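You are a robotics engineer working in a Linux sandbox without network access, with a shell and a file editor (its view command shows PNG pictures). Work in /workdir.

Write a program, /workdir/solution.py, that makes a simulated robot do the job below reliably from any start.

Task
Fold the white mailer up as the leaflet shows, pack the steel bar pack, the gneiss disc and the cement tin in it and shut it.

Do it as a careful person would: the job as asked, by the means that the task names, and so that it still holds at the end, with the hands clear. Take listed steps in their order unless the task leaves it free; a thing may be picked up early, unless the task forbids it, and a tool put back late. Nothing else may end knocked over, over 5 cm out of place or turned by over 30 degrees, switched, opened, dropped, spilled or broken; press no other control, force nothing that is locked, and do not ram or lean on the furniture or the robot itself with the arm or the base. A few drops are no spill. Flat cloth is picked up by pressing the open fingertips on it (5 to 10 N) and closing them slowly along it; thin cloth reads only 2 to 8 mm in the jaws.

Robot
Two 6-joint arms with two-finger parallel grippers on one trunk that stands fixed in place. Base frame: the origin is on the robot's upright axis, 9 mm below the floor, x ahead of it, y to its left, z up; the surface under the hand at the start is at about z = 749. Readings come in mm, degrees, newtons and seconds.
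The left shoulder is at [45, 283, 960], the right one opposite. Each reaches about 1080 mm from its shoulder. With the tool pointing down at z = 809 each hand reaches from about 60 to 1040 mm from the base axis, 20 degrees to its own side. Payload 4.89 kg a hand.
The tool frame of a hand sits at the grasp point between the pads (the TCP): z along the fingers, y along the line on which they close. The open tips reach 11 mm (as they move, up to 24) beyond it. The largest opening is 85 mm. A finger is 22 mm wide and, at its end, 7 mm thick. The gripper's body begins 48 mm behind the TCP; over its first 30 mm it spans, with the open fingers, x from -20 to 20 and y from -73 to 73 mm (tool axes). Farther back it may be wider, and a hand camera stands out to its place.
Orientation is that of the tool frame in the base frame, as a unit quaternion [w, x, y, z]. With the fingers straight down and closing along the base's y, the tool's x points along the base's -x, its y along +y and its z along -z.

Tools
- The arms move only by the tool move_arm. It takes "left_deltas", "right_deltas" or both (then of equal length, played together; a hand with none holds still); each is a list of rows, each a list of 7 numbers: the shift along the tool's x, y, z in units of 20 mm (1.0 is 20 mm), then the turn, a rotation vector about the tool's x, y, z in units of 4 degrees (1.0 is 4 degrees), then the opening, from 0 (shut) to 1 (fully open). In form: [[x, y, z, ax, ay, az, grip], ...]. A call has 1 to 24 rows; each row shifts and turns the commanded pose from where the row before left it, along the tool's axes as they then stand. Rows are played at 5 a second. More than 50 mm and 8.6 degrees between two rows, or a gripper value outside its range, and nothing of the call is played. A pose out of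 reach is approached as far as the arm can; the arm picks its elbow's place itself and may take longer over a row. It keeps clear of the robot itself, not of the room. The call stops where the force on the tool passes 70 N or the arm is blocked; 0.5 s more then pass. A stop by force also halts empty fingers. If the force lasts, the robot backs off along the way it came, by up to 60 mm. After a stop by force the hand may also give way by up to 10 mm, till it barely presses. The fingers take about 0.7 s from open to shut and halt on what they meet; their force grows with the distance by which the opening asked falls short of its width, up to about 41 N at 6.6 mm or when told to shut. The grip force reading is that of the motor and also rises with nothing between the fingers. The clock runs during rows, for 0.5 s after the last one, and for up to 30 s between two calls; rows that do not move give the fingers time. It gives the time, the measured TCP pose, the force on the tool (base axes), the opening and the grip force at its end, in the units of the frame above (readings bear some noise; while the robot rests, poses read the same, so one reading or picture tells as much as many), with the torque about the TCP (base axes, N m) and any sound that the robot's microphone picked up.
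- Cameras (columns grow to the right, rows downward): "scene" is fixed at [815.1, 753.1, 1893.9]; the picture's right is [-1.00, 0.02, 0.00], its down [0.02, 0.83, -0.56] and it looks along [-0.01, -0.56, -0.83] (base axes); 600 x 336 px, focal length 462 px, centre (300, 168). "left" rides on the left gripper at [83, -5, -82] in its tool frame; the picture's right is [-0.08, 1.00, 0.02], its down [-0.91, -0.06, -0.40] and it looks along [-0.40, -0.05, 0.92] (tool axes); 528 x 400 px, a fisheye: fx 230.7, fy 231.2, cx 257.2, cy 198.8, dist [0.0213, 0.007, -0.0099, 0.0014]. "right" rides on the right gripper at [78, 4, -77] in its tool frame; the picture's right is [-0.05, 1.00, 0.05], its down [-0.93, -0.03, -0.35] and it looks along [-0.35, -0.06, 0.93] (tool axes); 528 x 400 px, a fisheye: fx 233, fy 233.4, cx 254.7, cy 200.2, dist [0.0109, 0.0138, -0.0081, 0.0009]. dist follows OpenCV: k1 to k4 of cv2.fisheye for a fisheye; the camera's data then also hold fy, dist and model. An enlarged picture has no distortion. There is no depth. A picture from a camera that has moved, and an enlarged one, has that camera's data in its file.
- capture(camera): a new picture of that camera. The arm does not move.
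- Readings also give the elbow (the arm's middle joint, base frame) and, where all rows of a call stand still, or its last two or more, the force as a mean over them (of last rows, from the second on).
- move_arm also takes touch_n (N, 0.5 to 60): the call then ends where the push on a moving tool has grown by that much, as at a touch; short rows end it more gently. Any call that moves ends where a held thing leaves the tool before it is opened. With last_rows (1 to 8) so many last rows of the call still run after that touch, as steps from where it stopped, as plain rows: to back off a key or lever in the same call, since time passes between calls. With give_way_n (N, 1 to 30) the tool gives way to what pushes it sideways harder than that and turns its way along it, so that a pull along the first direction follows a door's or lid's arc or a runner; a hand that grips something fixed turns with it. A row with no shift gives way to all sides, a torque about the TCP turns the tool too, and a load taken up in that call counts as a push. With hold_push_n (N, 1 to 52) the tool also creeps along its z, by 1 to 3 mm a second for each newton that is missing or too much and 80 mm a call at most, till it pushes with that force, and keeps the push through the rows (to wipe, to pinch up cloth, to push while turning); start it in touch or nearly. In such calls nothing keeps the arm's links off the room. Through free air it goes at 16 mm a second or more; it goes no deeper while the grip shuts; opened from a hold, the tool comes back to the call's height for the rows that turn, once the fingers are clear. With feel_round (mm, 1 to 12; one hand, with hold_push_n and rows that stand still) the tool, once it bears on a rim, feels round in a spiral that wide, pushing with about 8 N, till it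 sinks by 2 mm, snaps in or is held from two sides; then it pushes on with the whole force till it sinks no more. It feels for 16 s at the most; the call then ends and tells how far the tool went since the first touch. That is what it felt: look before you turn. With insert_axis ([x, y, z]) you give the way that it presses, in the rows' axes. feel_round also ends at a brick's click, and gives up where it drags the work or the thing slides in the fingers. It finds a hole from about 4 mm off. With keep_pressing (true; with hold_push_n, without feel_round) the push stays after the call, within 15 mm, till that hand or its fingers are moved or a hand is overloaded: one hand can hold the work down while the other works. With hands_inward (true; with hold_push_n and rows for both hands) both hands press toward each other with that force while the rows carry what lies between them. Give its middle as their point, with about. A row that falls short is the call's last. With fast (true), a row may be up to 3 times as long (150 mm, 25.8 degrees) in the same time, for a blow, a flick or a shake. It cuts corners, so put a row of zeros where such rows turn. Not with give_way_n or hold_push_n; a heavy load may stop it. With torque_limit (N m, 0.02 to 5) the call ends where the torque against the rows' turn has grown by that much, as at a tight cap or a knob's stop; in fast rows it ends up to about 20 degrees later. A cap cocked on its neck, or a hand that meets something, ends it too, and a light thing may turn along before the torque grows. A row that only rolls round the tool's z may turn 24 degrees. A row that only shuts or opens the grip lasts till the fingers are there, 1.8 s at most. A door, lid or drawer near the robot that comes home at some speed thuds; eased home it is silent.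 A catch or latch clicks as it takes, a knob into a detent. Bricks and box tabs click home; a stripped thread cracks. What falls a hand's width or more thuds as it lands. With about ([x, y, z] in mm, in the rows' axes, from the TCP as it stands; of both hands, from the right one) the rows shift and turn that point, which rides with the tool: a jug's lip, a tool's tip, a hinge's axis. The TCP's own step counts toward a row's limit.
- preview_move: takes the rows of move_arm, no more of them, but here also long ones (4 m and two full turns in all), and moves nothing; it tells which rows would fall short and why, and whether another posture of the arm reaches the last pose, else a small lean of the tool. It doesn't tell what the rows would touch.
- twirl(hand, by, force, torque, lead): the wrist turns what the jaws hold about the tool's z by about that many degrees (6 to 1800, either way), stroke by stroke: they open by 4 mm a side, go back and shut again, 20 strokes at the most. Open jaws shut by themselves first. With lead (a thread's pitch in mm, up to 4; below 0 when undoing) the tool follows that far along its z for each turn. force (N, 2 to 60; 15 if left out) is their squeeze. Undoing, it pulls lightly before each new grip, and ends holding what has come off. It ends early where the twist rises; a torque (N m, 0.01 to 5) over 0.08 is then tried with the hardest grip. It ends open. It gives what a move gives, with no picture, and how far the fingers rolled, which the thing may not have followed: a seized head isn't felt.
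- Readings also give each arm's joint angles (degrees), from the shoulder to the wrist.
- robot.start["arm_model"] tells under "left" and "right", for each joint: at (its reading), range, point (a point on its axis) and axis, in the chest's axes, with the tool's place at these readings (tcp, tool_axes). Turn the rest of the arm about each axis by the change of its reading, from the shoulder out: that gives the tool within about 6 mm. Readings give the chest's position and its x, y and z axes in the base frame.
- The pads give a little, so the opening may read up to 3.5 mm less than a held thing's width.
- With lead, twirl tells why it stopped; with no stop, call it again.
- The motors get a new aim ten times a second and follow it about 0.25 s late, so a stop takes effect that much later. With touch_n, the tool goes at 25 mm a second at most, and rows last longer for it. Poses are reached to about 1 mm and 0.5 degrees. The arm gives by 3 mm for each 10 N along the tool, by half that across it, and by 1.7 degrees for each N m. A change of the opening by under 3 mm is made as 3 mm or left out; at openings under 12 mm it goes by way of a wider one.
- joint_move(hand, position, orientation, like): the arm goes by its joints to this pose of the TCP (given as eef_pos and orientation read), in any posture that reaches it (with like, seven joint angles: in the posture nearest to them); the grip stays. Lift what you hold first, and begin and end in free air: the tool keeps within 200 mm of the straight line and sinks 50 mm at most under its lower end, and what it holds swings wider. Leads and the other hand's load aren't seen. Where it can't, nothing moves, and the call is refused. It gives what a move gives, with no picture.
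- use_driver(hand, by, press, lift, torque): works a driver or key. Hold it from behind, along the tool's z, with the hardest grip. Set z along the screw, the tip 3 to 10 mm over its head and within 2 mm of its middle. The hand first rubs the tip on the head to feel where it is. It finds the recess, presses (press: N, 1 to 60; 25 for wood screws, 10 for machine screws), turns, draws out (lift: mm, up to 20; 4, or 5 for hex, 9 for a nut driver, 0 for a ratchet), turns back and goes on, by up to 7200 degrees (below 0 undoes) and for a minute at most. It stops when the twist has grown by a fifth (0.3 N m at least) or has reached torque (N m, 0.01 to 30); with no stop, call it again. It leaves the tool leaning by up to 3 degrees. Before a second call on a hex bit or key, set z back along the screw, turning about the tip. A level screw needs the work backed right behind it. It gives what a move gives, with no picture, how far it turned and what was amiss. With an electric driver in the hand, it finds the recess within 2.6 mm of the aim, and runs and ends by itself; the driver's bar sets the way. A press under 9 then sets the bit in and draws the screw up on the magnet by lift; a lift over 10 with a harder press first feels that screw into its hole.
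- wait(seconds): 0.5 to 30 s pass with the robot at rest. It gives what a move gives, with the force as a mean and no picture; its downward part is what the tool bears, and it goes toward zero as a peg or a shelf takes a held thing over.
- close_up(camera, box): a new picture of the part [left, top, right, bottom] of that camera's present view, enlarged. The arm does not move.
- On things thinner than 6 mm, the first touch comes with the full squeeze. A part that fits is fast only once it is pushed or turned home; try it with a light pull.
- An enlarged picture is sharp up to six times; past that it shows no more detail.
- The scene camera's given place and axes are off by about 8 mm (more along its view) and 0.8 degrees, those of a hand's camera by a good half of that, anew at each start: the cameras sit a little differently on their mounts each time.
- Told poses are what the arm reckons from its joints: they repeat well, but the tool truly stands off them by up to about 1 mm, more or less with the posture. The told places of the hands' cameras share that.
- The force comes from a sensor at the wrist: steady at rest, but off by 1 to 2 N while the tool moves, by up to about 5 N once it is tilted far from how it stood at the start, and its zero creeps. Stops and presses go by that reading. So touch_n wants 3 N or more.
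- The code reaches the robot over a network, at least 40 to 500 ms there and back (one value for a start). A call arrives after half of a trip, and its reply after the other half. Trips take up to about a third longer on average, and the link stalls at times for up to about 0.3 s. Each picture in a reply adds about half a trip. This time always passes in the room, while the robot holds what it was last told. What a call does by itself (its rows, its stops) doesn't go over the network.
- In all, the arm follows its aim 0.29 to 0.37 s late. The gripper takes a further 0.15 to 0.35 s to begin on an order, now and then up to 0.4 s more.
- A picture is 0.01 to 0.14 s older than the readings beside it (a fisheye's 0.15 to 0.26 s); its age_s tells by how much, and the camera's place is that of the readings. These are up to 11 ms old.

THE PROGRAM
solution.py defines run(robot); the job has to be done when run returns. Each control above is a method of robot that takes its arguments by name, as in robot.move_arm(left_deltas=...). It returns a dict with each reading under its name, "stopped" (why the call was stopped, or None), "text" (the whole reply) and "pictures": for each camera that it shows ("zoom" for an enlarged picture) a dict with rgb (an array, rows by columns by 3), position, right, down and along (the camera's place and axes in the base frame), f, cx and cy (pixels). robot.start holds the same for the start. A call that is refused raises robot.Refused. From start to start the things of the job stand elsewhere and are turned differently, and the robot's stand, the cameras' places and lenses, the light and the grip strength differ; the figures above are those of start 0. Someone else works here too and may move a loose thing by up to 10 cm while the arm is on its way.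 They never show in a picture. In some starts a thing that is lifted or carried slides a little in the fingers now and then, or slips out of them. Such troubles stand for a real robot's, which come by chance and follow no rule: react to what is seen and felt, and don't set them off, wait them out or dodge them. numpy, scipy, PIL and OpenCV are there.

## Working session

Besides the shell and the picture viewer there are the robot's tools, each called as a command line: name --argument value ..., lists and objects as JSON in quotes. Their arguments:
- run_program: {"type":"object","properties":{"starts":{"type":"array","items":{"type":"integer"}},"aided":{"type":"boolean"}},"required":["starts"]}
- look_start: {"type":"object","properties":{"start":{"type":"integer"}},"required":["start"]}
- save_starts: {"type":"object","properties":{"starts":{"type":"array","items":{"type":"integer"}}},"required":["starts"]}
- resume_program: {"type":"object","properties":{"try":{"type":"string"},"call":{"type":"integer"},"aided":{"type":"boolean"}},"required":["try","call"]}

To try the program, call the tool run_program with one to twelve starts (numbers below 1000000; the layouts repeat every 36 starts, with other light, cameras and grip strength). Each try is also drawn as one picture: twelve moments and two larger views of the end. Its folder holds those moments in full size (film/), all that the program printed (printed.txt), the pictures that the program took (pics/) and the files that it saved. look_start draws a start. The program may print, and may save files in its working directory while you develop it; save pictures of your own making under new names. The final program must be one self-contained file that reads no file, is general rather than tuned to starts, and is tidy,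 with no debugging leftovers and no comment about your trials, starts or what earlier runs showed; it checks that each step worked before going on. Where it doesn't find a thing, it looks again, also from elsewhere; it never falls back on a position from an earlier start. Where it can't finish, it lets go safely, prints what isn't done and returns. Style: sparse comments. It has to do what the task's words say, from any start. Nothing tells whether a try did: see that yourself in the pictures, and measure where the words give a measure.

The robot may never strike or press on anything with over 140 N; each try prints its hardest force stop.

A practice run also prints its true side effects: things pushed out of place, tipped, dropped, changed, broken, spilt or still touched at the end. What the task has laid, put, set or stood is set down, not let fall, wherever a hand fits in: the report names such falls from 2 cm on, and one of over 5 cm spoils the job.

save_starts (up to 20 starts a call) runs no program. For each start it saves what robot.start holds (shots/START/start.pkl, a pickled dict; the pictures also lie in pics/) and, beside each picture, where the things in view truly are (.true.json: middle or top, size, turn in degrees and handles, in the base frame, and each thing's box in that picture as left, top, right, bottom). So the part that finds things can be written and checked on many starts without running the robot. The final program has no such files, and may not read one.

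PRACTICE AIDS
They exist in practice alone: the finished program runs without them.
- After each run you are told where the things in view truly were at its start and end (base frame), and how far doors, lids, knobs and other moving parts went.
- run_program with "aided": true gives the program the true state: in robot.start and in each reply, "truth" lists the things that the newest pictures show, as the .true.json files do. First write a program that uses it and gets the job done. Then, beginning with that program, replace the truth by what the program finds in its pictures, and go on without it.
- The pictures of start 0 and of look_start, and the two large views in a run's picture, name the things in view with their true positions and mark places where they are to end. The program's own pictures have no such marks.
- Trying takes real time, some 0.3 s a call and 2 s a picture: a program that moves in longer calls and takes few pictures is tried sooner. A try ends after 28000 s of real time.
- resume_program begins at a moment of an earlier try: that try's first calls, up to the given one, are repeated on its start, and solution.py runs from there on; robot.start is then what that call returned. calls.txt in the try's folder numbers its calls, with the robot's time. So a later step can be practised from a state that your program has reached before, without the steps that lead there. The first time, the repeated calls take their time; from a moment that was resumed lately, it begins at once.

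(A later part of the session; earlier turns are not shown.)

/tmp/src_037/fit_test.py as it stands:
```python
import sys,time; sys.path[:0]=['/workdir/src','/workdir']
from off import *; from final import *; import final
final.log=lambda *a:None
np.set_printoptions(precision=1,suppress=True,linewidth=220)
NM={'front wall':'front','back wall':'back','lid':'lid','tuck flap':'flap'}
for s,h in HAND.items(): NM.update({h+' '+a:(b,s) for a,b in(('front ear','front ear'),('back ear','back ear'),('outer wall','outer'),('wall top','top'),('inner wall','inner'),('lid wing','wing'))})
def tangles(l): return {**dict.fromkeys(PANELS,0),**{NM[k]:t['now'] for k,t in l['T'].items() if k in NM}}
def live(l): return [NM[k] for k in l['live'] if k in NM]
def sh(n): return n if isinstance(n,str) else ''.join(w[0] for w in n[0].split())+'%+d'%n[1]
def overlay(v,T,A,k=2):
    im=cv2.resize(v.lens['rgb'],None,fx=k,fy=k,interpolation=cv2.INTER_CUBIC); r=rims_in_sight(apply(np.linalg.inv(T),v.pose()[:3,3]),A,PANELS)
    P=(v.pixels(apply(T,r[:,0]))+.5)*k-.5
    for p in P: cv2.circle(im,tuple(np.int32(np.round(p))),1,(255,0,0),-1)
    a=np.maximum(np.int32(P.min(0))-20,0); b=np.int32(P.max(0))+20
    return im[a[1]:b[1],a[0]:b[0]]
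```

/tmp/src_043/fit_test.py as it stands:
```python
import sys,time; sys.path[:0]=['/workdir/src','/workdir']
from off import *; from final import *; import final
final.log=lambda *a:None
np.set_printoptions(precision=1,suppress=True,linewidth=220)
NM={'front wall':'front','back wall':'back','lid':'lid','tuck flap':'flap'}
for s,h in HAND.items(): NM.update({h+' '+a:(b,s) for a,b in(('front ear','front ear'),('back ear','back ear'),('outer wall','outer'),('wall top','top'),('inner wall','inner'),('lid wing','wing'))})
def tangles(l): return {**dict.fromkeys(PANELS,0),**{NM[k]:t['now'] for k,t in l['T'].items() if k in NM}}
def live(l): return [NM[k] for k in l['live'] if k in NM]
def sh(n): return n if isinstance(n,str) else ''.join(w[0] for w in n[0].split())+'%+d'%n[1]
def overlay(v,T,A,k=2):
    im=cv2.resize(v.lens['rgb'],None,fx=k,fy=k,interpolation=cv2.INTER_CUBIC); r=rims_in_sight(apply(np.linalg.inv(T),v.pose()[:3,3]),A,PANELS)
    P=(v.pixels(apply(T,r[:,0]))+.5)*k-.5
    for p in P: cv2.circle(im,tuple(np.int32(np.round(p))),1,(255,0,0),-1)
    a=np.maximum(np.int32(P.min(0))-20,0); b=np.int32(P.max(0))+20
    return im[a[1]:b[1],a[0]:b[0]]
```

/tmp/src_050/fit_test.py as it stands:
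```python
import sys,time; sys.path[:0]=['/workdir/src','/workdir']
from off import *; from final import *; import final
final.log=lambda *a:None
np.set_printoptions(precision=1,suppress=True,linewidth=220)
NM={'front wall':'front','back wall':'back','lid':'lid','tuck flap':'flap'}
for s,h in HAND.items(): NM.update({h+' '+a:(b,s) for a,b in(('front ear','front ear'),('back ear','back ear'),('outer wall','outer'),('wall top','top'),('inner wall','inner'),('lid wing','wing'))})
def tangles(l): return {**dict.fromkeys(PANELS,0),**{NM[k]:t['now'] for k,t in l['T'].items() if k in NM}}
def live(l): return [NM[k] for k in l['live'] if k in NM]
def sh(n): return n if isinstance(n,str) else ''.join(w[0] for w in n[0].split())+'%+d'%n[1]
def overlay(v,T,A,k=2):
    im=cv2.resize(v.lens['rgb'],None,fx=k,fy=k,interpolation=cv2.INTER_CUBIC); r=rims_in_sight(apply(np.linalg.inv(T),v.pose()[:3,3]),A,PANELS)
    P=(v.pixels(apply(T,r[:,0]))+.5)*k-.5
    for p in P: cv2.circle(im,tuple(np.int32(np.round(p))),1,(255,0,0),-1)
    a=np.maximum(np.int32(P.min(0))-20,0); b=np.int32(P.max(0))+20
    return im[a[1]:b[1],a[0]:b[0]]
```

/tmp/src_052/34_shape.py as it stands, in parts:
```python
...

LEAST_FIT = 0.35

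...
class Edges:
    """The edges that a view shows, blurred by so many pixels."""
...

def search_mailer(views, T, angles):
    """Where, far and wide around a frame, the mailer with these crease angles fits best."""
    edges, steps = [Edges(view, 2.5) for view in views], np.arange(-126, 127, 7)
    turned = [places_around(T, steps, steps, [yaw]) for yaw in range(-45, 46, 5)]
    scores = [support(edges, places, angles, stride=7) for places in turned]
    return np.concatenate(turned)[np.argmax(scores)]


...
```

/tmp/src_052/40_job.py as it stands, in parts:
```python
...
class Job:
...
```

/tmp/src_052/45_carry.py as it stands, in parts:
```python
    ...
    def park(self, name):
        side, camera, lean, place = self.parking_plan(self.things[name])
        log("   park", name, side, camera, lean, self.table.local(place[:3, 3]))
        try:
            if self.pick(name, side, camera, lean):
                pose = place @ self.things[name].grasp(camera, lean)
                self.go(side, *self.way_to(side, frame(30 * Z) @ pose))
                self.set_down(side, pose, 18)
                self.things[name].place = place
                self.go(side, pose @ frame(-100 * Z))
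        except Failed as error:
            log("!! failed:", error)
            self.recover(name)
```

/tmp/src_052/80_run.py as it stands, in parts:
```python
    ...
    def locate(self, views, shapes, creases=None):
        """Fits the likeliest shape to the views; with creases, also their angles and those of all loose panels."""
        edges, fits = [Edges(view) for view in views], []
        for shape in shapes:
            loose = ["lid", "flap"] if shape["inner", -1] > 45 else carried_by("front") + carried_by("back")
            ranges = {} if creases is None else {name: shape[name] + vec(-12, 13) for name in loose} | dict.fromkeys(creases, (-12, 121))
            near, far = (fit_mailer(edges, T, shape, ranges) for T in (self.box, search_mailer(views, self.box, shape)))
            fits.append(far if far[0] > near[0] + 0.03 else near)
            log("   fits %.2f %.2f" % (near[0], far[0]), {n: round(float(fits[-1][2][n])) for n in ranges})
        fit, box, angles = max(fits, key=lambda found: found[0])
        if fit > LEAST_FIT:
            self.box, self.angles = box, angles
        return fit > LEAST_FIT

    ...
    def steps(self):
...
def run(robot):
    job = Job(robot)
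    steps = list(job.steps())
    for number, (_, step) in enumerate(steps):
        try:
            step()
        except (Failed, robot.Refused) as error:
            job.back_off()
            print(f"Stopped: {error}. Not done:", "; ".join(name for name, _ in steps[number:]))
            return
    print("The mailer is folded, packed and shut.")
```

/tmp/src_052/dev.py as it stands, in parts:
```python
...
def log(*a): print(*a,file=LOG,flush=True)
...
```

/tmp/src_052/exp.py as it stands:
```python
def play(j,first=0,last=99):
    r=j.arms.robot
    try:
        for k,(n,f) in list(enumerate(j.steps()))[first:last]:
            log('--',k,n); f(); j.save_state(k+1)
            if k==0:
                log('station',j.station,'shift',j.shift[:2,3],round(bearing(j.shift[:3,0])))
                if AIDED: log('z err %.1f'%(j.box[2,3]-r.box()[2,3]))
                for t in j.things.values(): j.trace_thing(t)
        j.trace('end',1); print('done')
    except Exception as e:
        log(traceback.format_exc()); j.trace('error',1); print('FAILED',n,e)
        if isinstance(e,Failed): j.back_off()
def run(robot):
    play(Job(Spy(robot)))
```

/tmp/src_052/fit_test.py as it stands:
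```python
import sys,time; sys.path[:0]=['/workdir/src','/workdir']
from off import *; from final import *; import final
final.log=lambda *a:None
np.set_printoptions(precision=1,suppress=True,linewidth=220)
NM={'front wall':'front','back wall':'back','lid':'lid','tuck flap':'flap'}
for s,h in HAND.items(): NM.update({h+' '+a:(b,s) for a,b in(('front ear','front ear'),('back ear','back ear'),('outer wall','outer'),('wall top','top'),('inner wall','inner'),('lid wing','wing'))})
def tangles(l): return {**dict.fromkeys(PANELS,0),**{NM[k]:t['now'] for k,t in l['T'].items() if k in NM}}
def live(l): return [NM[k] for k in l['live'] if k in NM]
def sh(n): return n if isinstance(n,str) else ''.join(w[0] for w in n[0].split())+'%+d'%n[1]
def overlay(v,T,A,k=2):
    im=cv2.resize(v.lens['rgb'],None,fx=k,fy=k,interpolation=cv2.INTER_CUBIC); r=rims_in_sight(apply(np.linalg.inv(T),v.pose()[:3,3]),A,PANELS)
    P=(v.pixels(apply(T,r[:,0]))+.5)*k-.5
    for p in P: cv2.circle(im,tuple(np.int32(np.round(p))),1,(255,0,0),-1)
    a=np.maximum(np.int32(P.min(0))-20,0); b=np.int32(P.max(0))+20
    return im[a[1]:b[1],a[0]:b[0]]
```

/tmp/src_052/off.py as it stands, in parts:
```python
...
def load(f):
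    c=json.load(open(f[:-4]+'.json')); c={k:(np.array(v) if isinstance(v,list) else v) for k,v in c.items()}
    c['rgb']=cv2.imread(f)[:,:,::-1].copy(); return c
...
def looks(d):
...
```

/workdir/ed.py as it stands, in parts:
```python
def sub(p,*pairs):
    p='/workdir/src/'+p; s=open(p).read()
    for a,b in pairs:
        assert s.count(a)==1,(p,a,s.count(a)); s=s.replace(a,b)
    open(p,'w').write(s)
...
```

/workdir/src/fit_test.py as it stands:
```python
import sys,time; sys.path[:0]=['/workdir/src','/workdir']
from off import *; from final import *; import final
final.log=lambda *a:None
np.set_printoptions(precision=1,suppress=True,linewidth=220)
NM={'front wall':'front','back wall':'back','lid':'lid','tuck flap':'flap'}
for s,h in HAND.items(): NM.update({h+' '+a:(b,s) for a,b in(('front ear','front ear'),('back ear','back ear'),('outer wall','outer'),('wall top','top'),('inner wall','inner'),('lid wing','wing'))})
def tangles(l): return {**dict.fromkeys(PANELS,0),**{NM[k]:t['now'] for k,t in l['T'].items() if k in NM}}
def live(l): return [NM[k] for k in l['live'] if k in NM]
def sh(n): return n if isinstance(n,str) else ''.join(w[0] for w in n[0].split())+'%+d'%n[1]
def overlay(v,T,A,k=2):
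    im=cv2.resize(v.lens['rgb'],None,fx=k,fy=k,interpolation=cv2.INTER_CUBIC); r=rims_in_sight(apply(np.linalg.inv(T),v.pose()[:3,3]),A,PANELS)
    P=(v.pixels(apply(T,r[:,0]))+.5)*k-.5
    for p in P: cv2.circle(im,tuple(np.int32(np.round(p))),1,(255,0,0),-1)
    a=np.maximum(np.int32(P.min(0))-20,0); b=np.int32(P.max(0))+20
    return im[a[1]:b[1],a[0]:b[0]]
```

View /workdir/pics/m.png

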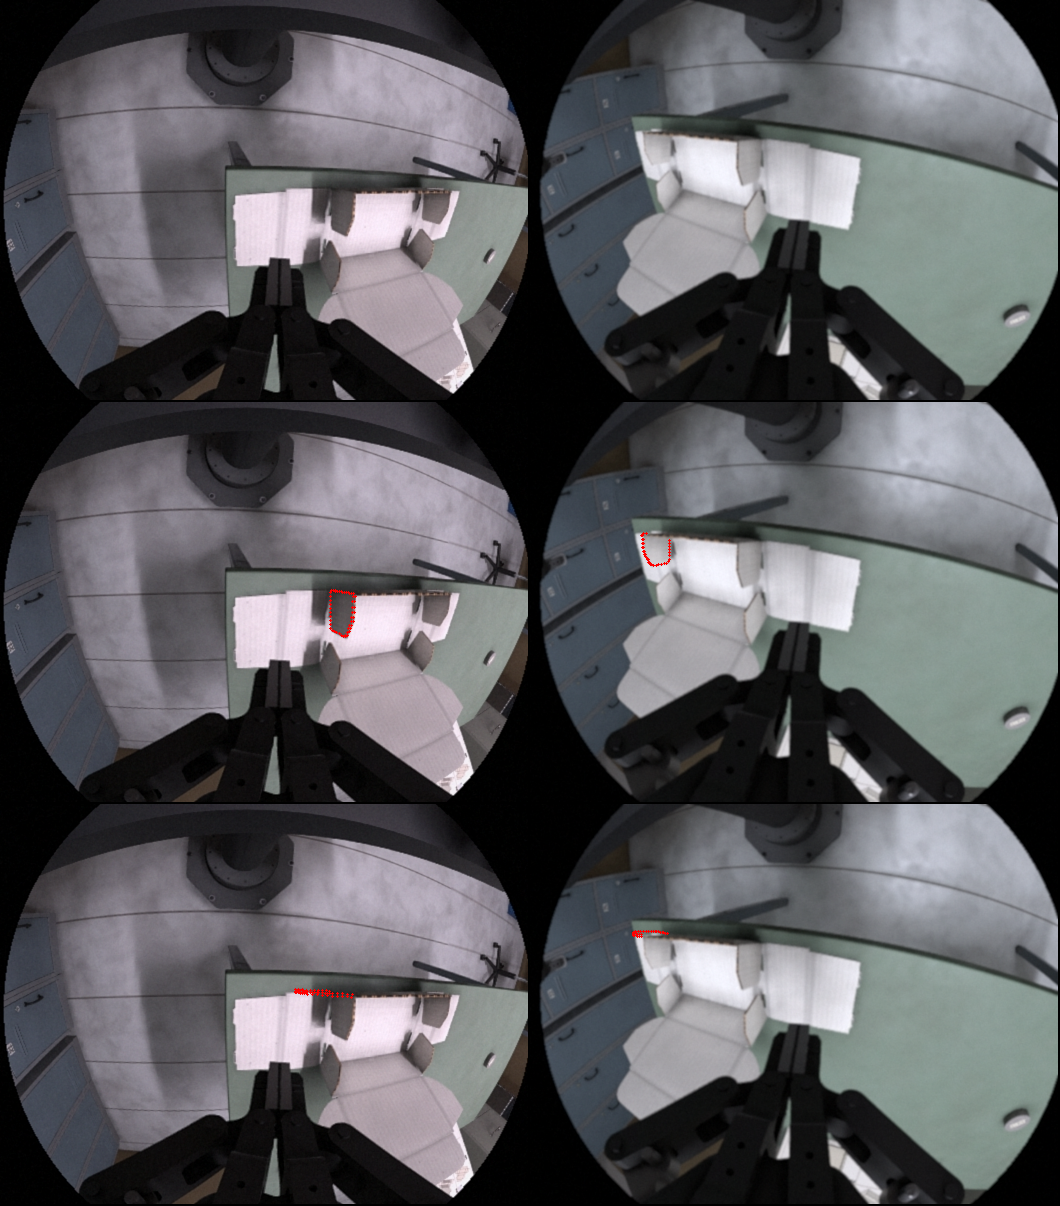

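```bash
cd /workdir && cat > /tmp/e.py <<'E'
import re,glob,collections,ast
D=collections.defaultdict(list)
CR={2:['back'],3:['front'],4:[('front ear',-1),('back ear',-1)],5:[('front ear',1),('back ear',1)],6:[('outer',-1)],8:[('outer',1)],13:[('wing',1)],14:[('wing',-1)],15:['flap'],16:['lid'],17:['lid']}
for f in sorted(glob.glob('/workdir/runs/05[02]_start*/log.txt')):
    k=None; got=collections.defaultdict(list)
    for l in open(f):
        if l.startswith('--'): k=int(l.split()[1])
        m=re.match(r' +fits (\S+) (\S+) (.*)',l)
        if m and k in CR: got[k].append((max(float(m[1]),float(m[2])),ast.literal_eval(m[3])))
    for k,g in got.items():
        (a,A),(b,B)=g[:2]; D[k].append((round(b-a,2),a,min(A[c] for c in CR[k]),min(B[c] for c in CR[k])))
for k,v in D.items():
    v=list(zip(*v)); print(k,'before-after max',max(v[0]),'fit min',min(v[1]),'after angles',min(v[2]),max(v[2]),'before angles',sorted(v[3])[:5])
E
python3 /tmp/e.py
cat > /tmp/f.py <<'E'
import sys; sys.path[:0]=['/workdir/src']
from fit_test import *
from multiprocessing import Pool
def one(d):
    Ls=[l for l in looks(d) if l['tag'] in('inspect','study_blank')]; calls={int(m[1]):int(m[2]) for m in re.finditer(r'== state (\d+) call (\d+)',open(f'/workdir/runs/{d}/log.txt').read())}
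    j=Job.__new__(Job); out=[]
    for k,(n,f) in enumerate(j.steps()):
        if k<3 or getattr(f,'func',None)!=j.fold: continue
        st=pickle.load(open(f'/workdir/runs/{d}/state_{k}.pkl','rb')); L=[l for l in Ls if l['n']<=calls[k]][-1]
        _,cr,least,usual,*o=f.args; j.box,j.angles=st['box'],st['angles']; rec=[]
        final.log=lambda *a:rec.append((float(a[0].split()[1]),min(a[1][c] for c in cr)))
        j.locate(L['V'],[j.angles|dict.fromkeys([*cr,*(o[0] if o else ())],usual),j.angles],cr)
        out.append('%d:%s%+.2f'%(k,'FOLDED' if rec[0][1]>=least else '',rec[1][0]-rec[0][0]))
    return d[9:]+' '+' '.join(out)
if __name__=='__main__':
    with Pool(2) as p: print(*p.imap(one,['052_start%d'%s for s in(92,93,94,95,96,97,98,103,104,105)]),sep='\n')
E
time timeout 570 python3 /tmp/f.py
```

```text
2 before-after max 0.01 fit min 0.52 after angles 80 81 before angles [80, 80, 80, 81, 81]
3 before-after max 0.01 fit min 0.6 after angles 84 85 before angles [52, 84, 84, 84, 84]
4 before-after max 0.03 fit min 0.54 after angles 88 94 before angles [-8, -3, -3, -1, 1]
5 before-after max 0.02 fit min 0.55 after angles 88 92 before angles [-3, 85, 87, 87, 88]
6 before-after max -0.18 fit min 0.48 after angles 89 90 before angles [-8, -7, -6, -6, -5]
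8 before-after max -0.17 fit min 0.49 after angles 86 89 before angles [55, 57, 57, 57, 60]
13 before-after max 0.0 fit min 0.51 after angles 92 98 before angles [92, 93, 93, 93, 94]
14 before-after max 0.0 fit min 0.51 after angles 92 96 before angles [92, 92, 92, 92, 92]
15 before-after max 0.01 fit min 0.41 after angles 48 53 before angles [43, 45, 45, 45, 46]
16 before-after max 0.03 fit min 0.62 after angles 51 54 before angles [51, 51, 51, 51, 51]
17 before-after max 0.06 fit min 0.49 after angles 86 90 before angles [86, 91, 91, 91, 91]
92 3:+0.00 4:+0.00 5:+0.00 6:+0.58 8:FOLDED+0.14 13:+0.00 14:+0.00 15:+0.00 16:+0.00 17:FOLDED+0.20
93 3:+0.00 4:+0.00 5:+0.00 6:+0.60 8:FOLDED+0.12 13:+0.00 14:+0.00 15:+0.00 16:+0.00 17:FOLDED+0.22
94 3:+0.00 4:+0.00 5:+0.00 6:+0.56 8:FOLDED+0.13 13:+0.00 14:+0.00 15:+0.00 16:+0.00 17:FOLDED+0.29
95 3:+0.00 4:+0.00 5:+0.00 6:+0.53 8:FOLDED+0.14 13:+0.00 14:+0.00 15:+0.00 16:+0.00 17:FOLDED+0.28
96 3:+0.00 4:+0.00 5:+0.00 6:+0.51 8:FOLDED+0.12 13:+0.00 14:+0.00 15:+0.00 16:+0.00 17:FOLDED+0.29
97 3:+0.00 4:+0.00 5:+0.00 6:+0.48 8:+0.12 13:+0.00 14:+0.00 15:+0.00 16:+0.00 17:FOLDED+0.33
98 3:+0.00 4:+0.00 5:+0.00 6:+0.55 8:+0.13 13:+0.00 14:+0.00 15:+0.00 16:+0.00 17:FOLDED+0.30
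103 3:+0.00 4:+0.00 5:+0.00 6:+0.49 8:+0.12 13:+0.00 14:+0.00 15:+0.00 16:+0.00 17:FOLDED+0.30
104 3:+0.00 4:+0.00 5:+0.00 6:+0.65 8:+0.14 13:+0.00 14:+0.00 15:+0.00 16:+0.00 17:FOLDED+0.29
105 3:+0.00 4:+0.00 5:+0.00 6:+0.58 8:FOLDED+0.14 13:+0.00 14:+0.00 15:+0.00 16:+0.00 17:FOLDED+0.25
real	3m30.777s
user	6m46.960s
sys	0m4.158s
```

```bash
cd /workdir && python3 - <<'E'
import sys; sys.path.insert(0,'/workdir')
from ed import *
sub('80_run.py',('''        """Fits the likeliest shape to the views; with creases, also their angles and those of all loose panels."""
        edges, fits = [Edges(view) for view in views], []
''','''        """Finds the mailer's place; with creases, also their angles and those of all loose panels."""
        edges, fits = [Edges(view) for view in views], []
'''),
('''            fits.append(far if far[0] > near[0] + 0.03 else near)
''','''            fits.append(first_unless_beaten([near, far], 0.03))
'''),
('''max(fits, key=lambda found: found[0])''','''first_unless_beaten(fits, 0.07)'''))
sub('34_shape.py',('''def search_mailer(''','''def first_unless_beaten(fits, margin):
    best = max(fit[0] for fit in fits)
    return next(fit for fit in fits if fit[0] > best - margin)


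def search_mailer('''))
import re,glob,collections
for f in sorted(glob.glob('/workdir/runs/05[02]_start*/log.txt')):
    k=None; o={}; prev=False
    for l in open(f):
        if l.startswith('--'): k=int(l.split()[1])
        m=re.match(r' +fits (\S+) (\S+) (.*)',l)
        if m and not prev: o.setdefault(k,[]).append(m[1][2:]+('i' if m[3]=='{}' else ''))
        prev=bool(m)
        if 'in tray' in l: o[k].append('D'+l.split()[-1][2:])
    print(f[18:-8],' '.join(','.join(v) for v in o.values()))
E
```

```text
start53 81 67 65 66 60 62 75i,78i,62 78i,D52,79i,D54,62 77i,63 58 60 56 76 65
start75 66 67 70 61 54 55 71i,72i,59 67i,D5,68i,D42,59 71i,60 54 55 47 70 58
start76 60 62 56 56 61 66 81i,81i,65 80i,D58,77i,D59,65 80i,69 63 65 57 62 62
start80 73 65 63 58 49 49 59i,60i,55 60i,D47,61i,D38,60i,D32,59i,D26,50 62i,54 52 51 41 63 76
start81 84 72 70 65 60 62 79i,73i,64 75i,D62,75i,D4,64 75i,65 63 65 57 77 65
start82 
start83 67 61 65 62 59 61 74i,73i,67 71i,D7,74i,D55,68 74i,68 62 64 57 74 64
start85 
start87 
start88 75 65 64 63 56 63 69i,70i,67 71i,D55,71i,D58,67 69i,67 62 61 56 75 60
start90 86 65 71 65 56 55 75i,74i,60 72i,D57,74i,D36,56 73i,59 56 57 50 70 63
start91 77 72 73 65 59 59 77i,78i,62 78i,D62,78i,D5,60 79i,61 59 58 53 79 64
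start100 74 77 77 66,67,68
start103 65 66 68 60 54 58 66i,63i,60 64i,D54,65i,D37,65i,D41,60 67i,61 57 59 50 72 60
start104 82 75 75 68 61 63 80i,78i,68 77i,D56,79i,D45,67 78i,71 64 64 58 80 68
start105 74 61 54 61 55 62 71i,70i,63 68i,D68,70i,D51,62 73i,64 59 60 53 73 62
start80 70 65 66 57 51 52 58i,60i,57 57i,D48,58i,D39,55 58i,56 51 52 43 64 57
start92 78 64 67 62 55 57 82i,81i,59 80i,D54,83i,D45,62 81i,62 54 57 50 65 49
start93 52 64 64 57 56 59 80i,80i,64 80i,D63,79i,D52,63 81i,65 60 62 54 69 56
start94 67 69 65 62 58 63 85i,83i,67 83i,D65,83i,D54,67 84i,68 63 62 58 73 64
start95 74 63 56 55 59 65 75i,73i,68 74i,D56,78i,D48,68 77i,72 65 65 55 75 67
start96 56 60 54 56 56 60 77i,74i,63 75i,D62,77i,D47,66 77i,68 59 61 58 63 56
start97 74 61 66 60 48 49 58i,56i,55 57i,D59,56i,D29,54 57i,56 52 55 46 66 55
start98 73 62 54 56 57 61 78i,75i,64 74i,D72,74i,D33,64 72i,64 60 61 56 71 64
```

```bash
cd /workdir && python3 - <<'E'
import sys; sys.path.insert(0,'/workdir')
from ed import *
sub('34_shape.py',("LEAST_FIT = 0.35","LEAST_FIT = 0.3"))
sub('45_carry.py',('''        except Failed as error:
            log("!! failed:", error)''','''        except Failed:
            log("!! failed:", sys.exc_info()[1])'''))
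sub('60_pack.py',('''            except Failed as error:
                log("!! failed:", error)''','''            except Failed:
                log("!! failed:", sys.exc_info()[1])'''))
sub('80_run.py',("except (Failed, robot.Refused) as error:","except Exception as error:"))
E
cat > build.sh <<'E'
#!/bin/bash
# ./build.sh [final] : dev build, or final build with the log/trace lines stripped
cd /workdir; cat src/[1-9]*.py > final.py; grep -v '^ *log(\|^ *self\.trace' final.py > clean.py
if [ "$1" = final ]; then cp clean.py solution.py; else cat final.py src/dev.py src/state.py src/exp.py > solution.py; fi; python3 -m py_compile solution.py
E
./build.sh final; wc solution.py; grep -n 'log(\|trace\|print\|sys\.' solution.py; python3 -m pyflakes solution.py 2>&1 | head; python3 -m black --version; awk '{l=length($0); if(l>120)a++; if(l>130)b++; if(l>140)c++} END{print a,b,c}' solution.py; grep -c '"""' solution.py; grep -c '#' solution.py; grep -c 'def ' solution.py
python3 - <<'E'
import ast,re
s=open('/workdir/solution.py').read(); t=ast.parse(s)
names=[n.name for n in ast.walk(t) if isinstance(n,(ast.FunctionDef,ast.ClassDef))]+[n.id for n in ast.walk(t) if isinstance(n,ast.Name) and isinstance(n.ctx,ast.Store)]+[n.attr for n in ast.walk(t) if isinstance(n,ast.Attribute) and isinstance(n.ctx,ast.Store)]
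loads={n.id for n in ast.walk(t) if isinstance(n,ast.Name) and isinstance(n.ctx,ast.Load)}|{n.attr for n in ast.walk(t) if isinstance(n,ast.Attribute) and isinstance(n.ctx,ast.Load)}
print('unused',set(names)-loads)
for f in ast.walk(t):
    if isinstance(f,ast.FunctionDef):
        st={n.id for n in ast.walk(f) if isinstance(n,ast.Name) and isinstance(n.ctx,ast.Store)}|{a.arg for a in f.args.args}; ld={n.id for n in ast.walk(f) if isinstance(n,ast.Name) and isinstance(n.ctx,ast.Load)}
        if st-ld-{'_'}: print(f.name,st-ld-{'_'})
E
```

```text
 1830 11188 90486 solution.py
333:    return np.log(rgb.mean(-1) + 8)
337:    return np.log(rgb + 8) @ np.float32([red, green, blue])
1828:            print(f"Stopped: {error}. Not done:", "; ".join(name for name, _ in steps[number:]))
1830:    print("The mailer is folded, packed and shut.")
python3.13: No module named pyflakes
55 18 4
111
18
217
unused {'_', '__init__', 'run'}
python3.13: No module named black
```

```bash
cd /workdir && awk 'length($0)>120 && $0 !~ /^ *log\(/ {print FILENAME ":" FNR ": " $0}' src/[1-9]*.py | sed 's/src.//'
```

```text
20_arms.py:42:     """Mirrored to a left arm and seen from its shoulder: the wrist's centre, the way its link points and the arm's heading."""
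20_arms.py:62:     """About how many degrees the arm keeps from its joint limits, singular postures, mounting plate and other shoulder."""
20_arms.py:74:     return np.minimum.reduce([elbow - 15, 160 - elbow, 112 - shoulder, 273 - pitch, swing - 10, 175 - roll, plate / 2, other / 3])
20_arms.py:137:             costs += [np.linalg.norm(step[:, :3], axis=1) * 5 / speed, (np.linalg.norm(step[:, 3:5], axis=1) + abs(step[:, 5])) / 8,
20_arms.py:198:             self.move({side: [self.aim[side]]}, rest=4, hold_push_n=newtons, keep_pressing=True, insert_axis=down.tolist())
30_eyes.py:35:     return [np.concatenate([np.multiply(part, (x, y, 1)) for x in (-1, 0, 1)]) for part in (pad, links) for y in (-1, 1)]
30_eyes.py:133:         found = (15 * drop[rows, best] > least * level[rows, best]) & (drop[rows, best - 1] > 0) & (drop[rows, best + 1] > 0)
30_eyes.py:135:         self.view, self.points, self.pixels, self.across = view, outline[found, 0], lines[rows, best][found], across[found]
30_eyes.py:163:             return np.r_[pixels / (1 + (pixels / (0.3 + reach / 8)) ** 2) ** 0.35, (T[2, 3] + p[2] - height) / height_spread,
32_table.py:41:         """The nearest strong border with the table at this bearing from it: its strength, its distance and that bearing."""
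32_table.py:182:         p = least_squares(lambda q: np.r_[0.5 - 0.5 * np.tanh(silhouette(q) / softness) - cover, (q[3:] - usual) * softness ** 2 / 4],
34_shape.py:24: CREASES = {name: {other: on_crease(other, rim[:, 0]) for other, panel in PANELS.items() if panel[0] and name in (other, panel[0])}
34_shape.py:26: PANEL_MASKS = {name: cv2.fillPoly(np.zeros((1300, 1300), np.uint8), [np.int32(np.round(np.multiply(panel[3], 2))) + 650], 1) > 0
34_shape.py:62:         self.view, self.slopes = view, np.float32(np.stack([np.gradient(layer, axis=axis) for axis in (1, 0) for layer in layers], -1) * blur)
34_shape.py:71:         across, along = (np.linalg.norm(slope[..., :2] * a + slope[..., 2:] * b, axis=-1) for a, b in ((dy, -dx), (dx, dy)))
34_shape.py:123:     places = places_around(floor, *(np.arange(thing.width / 2 - wall, wall - thing.width / 2) for wall in (96, 61)), [-90])
38_slide.py:14: HOLDS |= {("top", a): vec([(106, 0), (0.7, 0.7)], [(106, 0), (0.7, -0.7)]) @ turn(Z, -a)[:2, :2] + (BLANK_MIDDLE[:2], (0, 0))
38_slide.py:17: IN_NOOKS = [(("wing", 1), ("wing", -1))] + [(("front", s), (other, -s)) for other in ("wing", "flap", "back") for s in HAND]
38_slide.py:18: FINGERTIP = np.stack(np.meshgrid(np.linspace(-11, 11, 23), np.linspace(-PAD, PAD, 15), (0, -1.5, -3)), -1).reshape(-1, 3)
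38_slide.py:29:         pose[:3, 3] = apply(blank, (*np.linalg.solve(normals, edges - (foot @ normals.T).min(0)), height - tip[:, 2].min()))
38_slide.py:45:     stations = np.array([[*apply(first, BLANK_MIDDLE), yaw], [*turning, yaw], [*turning, 0], [*BLANK_MIDDLE - 2 * Y, 0]])
38_slide.py:56:         return all(pose is not None and table.bears(apply(pose, tip_length(0) * Z)) for pose in poses) and left[1, 3] - right[1, 3] > 110
39_poses.py:64:     return panel_frames({"back": back, "flap": angle})["flap"] @ np.linalg.inv(panel_frames({"back": 90})["flap"]) @ upright
39_poses.py:81:     return hand_pose(point, (10, np.interp(angle, (0, 40), (12, 0))), 0, corner=(0, np.interp(angle, (20, 60), (12, PAD))))
39_poses.py:98:     return least_room(places, [(side, back_pose(side, 114, 52, 0, (0, 30), 7)), (side, back_pose(side, 16, 230, 110, (53, 16), 25)),
39_poses.py:110:     return np.min([least_room(places, ears)] + [np.maximum(room(1, places), room(-1, places)) for room in (back_room, front_room)], axis=0)
39_poses.py:117:     return np.min([np.linalg.norm(np.maximum(abs(centres - middle) - half, 0), axis=-1) - radii for middle, half in blocks], axis=(0, -1))
39_poses.py:122:     balls = vec((0, 35, 5, 12), (0, -35, 5, 12), (0, 50, -50, 25), (0, -50, -50, 25), (83, 0, -82, 28), (-8, 0, -100, 48), (0, 0, -180, 45))
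39_poses.py:135:         (s, pose) for s in HAND for pose in (side_pose(s, 14, 150), wing_pose(s, -14, 85), flap_pose(s) @ frame(-55 * Z), flap_pose(s))]
40_job.py:43:         return View(reading["pictures"][HAND[side]], side, self.mounts[side], self.arms.pose(side), self.arms.width(side))
40_job.py:55:         return first_in_reach(side, (pose for point in np.linspace(tip, home, 8) for pose in leanings(side, point, camera)))
40_job.py:111:         room = np.minimum.reduce([off_blank(self.box, cells)] + [np.linalg.norm(cells - t.middle, axis=1) - 40 for t in self.things.values()])
40_job.py:112:         spot = cells[np.argmax(np.minimum(room, 90) - np.linalg.norm(self.table.local(cells) - (-200, 150, 0), axis=1) / 10)]
40_job.py:128:         shifts = np.array([flat_frame(x, y + SIDE_X * sin(yaw), 0, yaw) for x in np.arange(-100, min(101, -170 - self.station), 10)
40_job.py:152:         return np.minimum.reduce(zones + [off_blank(blank, points) - min(2 * i, 25) for i, blank in enumerate(route_between(self.box, goal))])
40_job.py:188:             return {s: [frame((height + level[s]) * Z) @ seat(s, blank, holds[s], gap) for blank in blanks] for s in holds}
40_job.py:215:             poses = {s: [self.at((s * x, y, 170), (s * 3, lean), 90 - s * (90 - camera + (40 if s < 0 < camera else 0)))] for s in HAND}
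40_job.py:238:             followed = self.slide(*((holds, route[:count]) if count > min(3, len(route) - 1) else choose_push(self.box, self.work_place(), pairs)))
45_carry.py:10:         gaps = [np.linalg.norm(fingers - other.middle, axis=1).min() - other.length / 2 - 12 for other in self.others(thing.name)]
45_carry.py:18:         return merit / (1 + abs(lean) / 30 + abs(lean_and_roll(pose)[2]) / 120 + (thing.span(camera) - thing.width) / 10)
45_carry.py:25:         cameras = range(0, 360, 15) if thing.name != PACK else range(0, 360, 90 if thing.length < 75 and len(leans) > 1 else 180)
45_carry.py:26:         options = [(side == self.side_of(thing.middle), self.grasp_merit(side, thing, thing.place, camera, lean), side, camera, lean)
45_carry.py:44:         return max(self.grasp_merit(self.side_of(place[:3, 3]), thing, place, camera, PACKING_LEAN, True) for camera in cameras) > 3
50_fold.py:30:         self.go(side, push(120, 52, 0, (0, 25), 7), finger((10, 100, 70), (5, 32), 0), finger((90, 160, 110), (15, 22), 0),
50_fold.py:37:         self.go(side, self.at((side * 72, -3, 110), **hold), *[self.at((side * 35, y, z), **hold) for z in (28, 6)], opening=0)
50_fold.py:54:         self.go(side, push(110, 52), push(75, 62), self.at((side * 60, -130, 110), (0, -15), outward(side)), self.aside(side))
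50_fold.py:67:             self.go(side, sweep(110), sweep(75), frame(25 * Z) @ sweep(55, 65), self.at((side * 190, 0, 110), (side * 25, 0)))
50_fold.py:138:         """Squeezes the doubled wall and rocks the hand inward, which drags the inner wall's tabs down into their slots."""
50_fold.py:147:                     pad_top = self.at((side * 104, 0, 58), (-side * lean, -3), opening=10, corner=(0, -side * (5 + 18 * sin(lean))))
60_pack.py:33:         """Pushes a thing sideways to its berth with the left hand's shut fingers, while the right hand holds the mailer."""
60_pack.py:40:             return self.box @ tray_pose(*np.clip(middle - way * (thing.width / 2 + 13 + gap), (-74, -40), (74, 28)), z, spin)
60_pack.py:69:         self.go(side, *self.way_to(side, over(side * 250, -10, 30)), over(side * 175, -10, 78), over(x, -10, 78), over(x, y, 55))
80_run.py:9:             ranges = {} if creases is None else {name: shape[name] + vec(-12, 13) for name in loose} | dict.fromkeys(creases, (-12, 121))
80_run.py:61:         """Repeats an action until the creases are seen to stay bent. The others reach the usual angle along with them."""
80_run.py:85:             yield f"folding the {HAND[s]} ears in", fold(partial(self.fold_ears, s), [("front ear", s), ("back ear", s)], 78, 91)
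```

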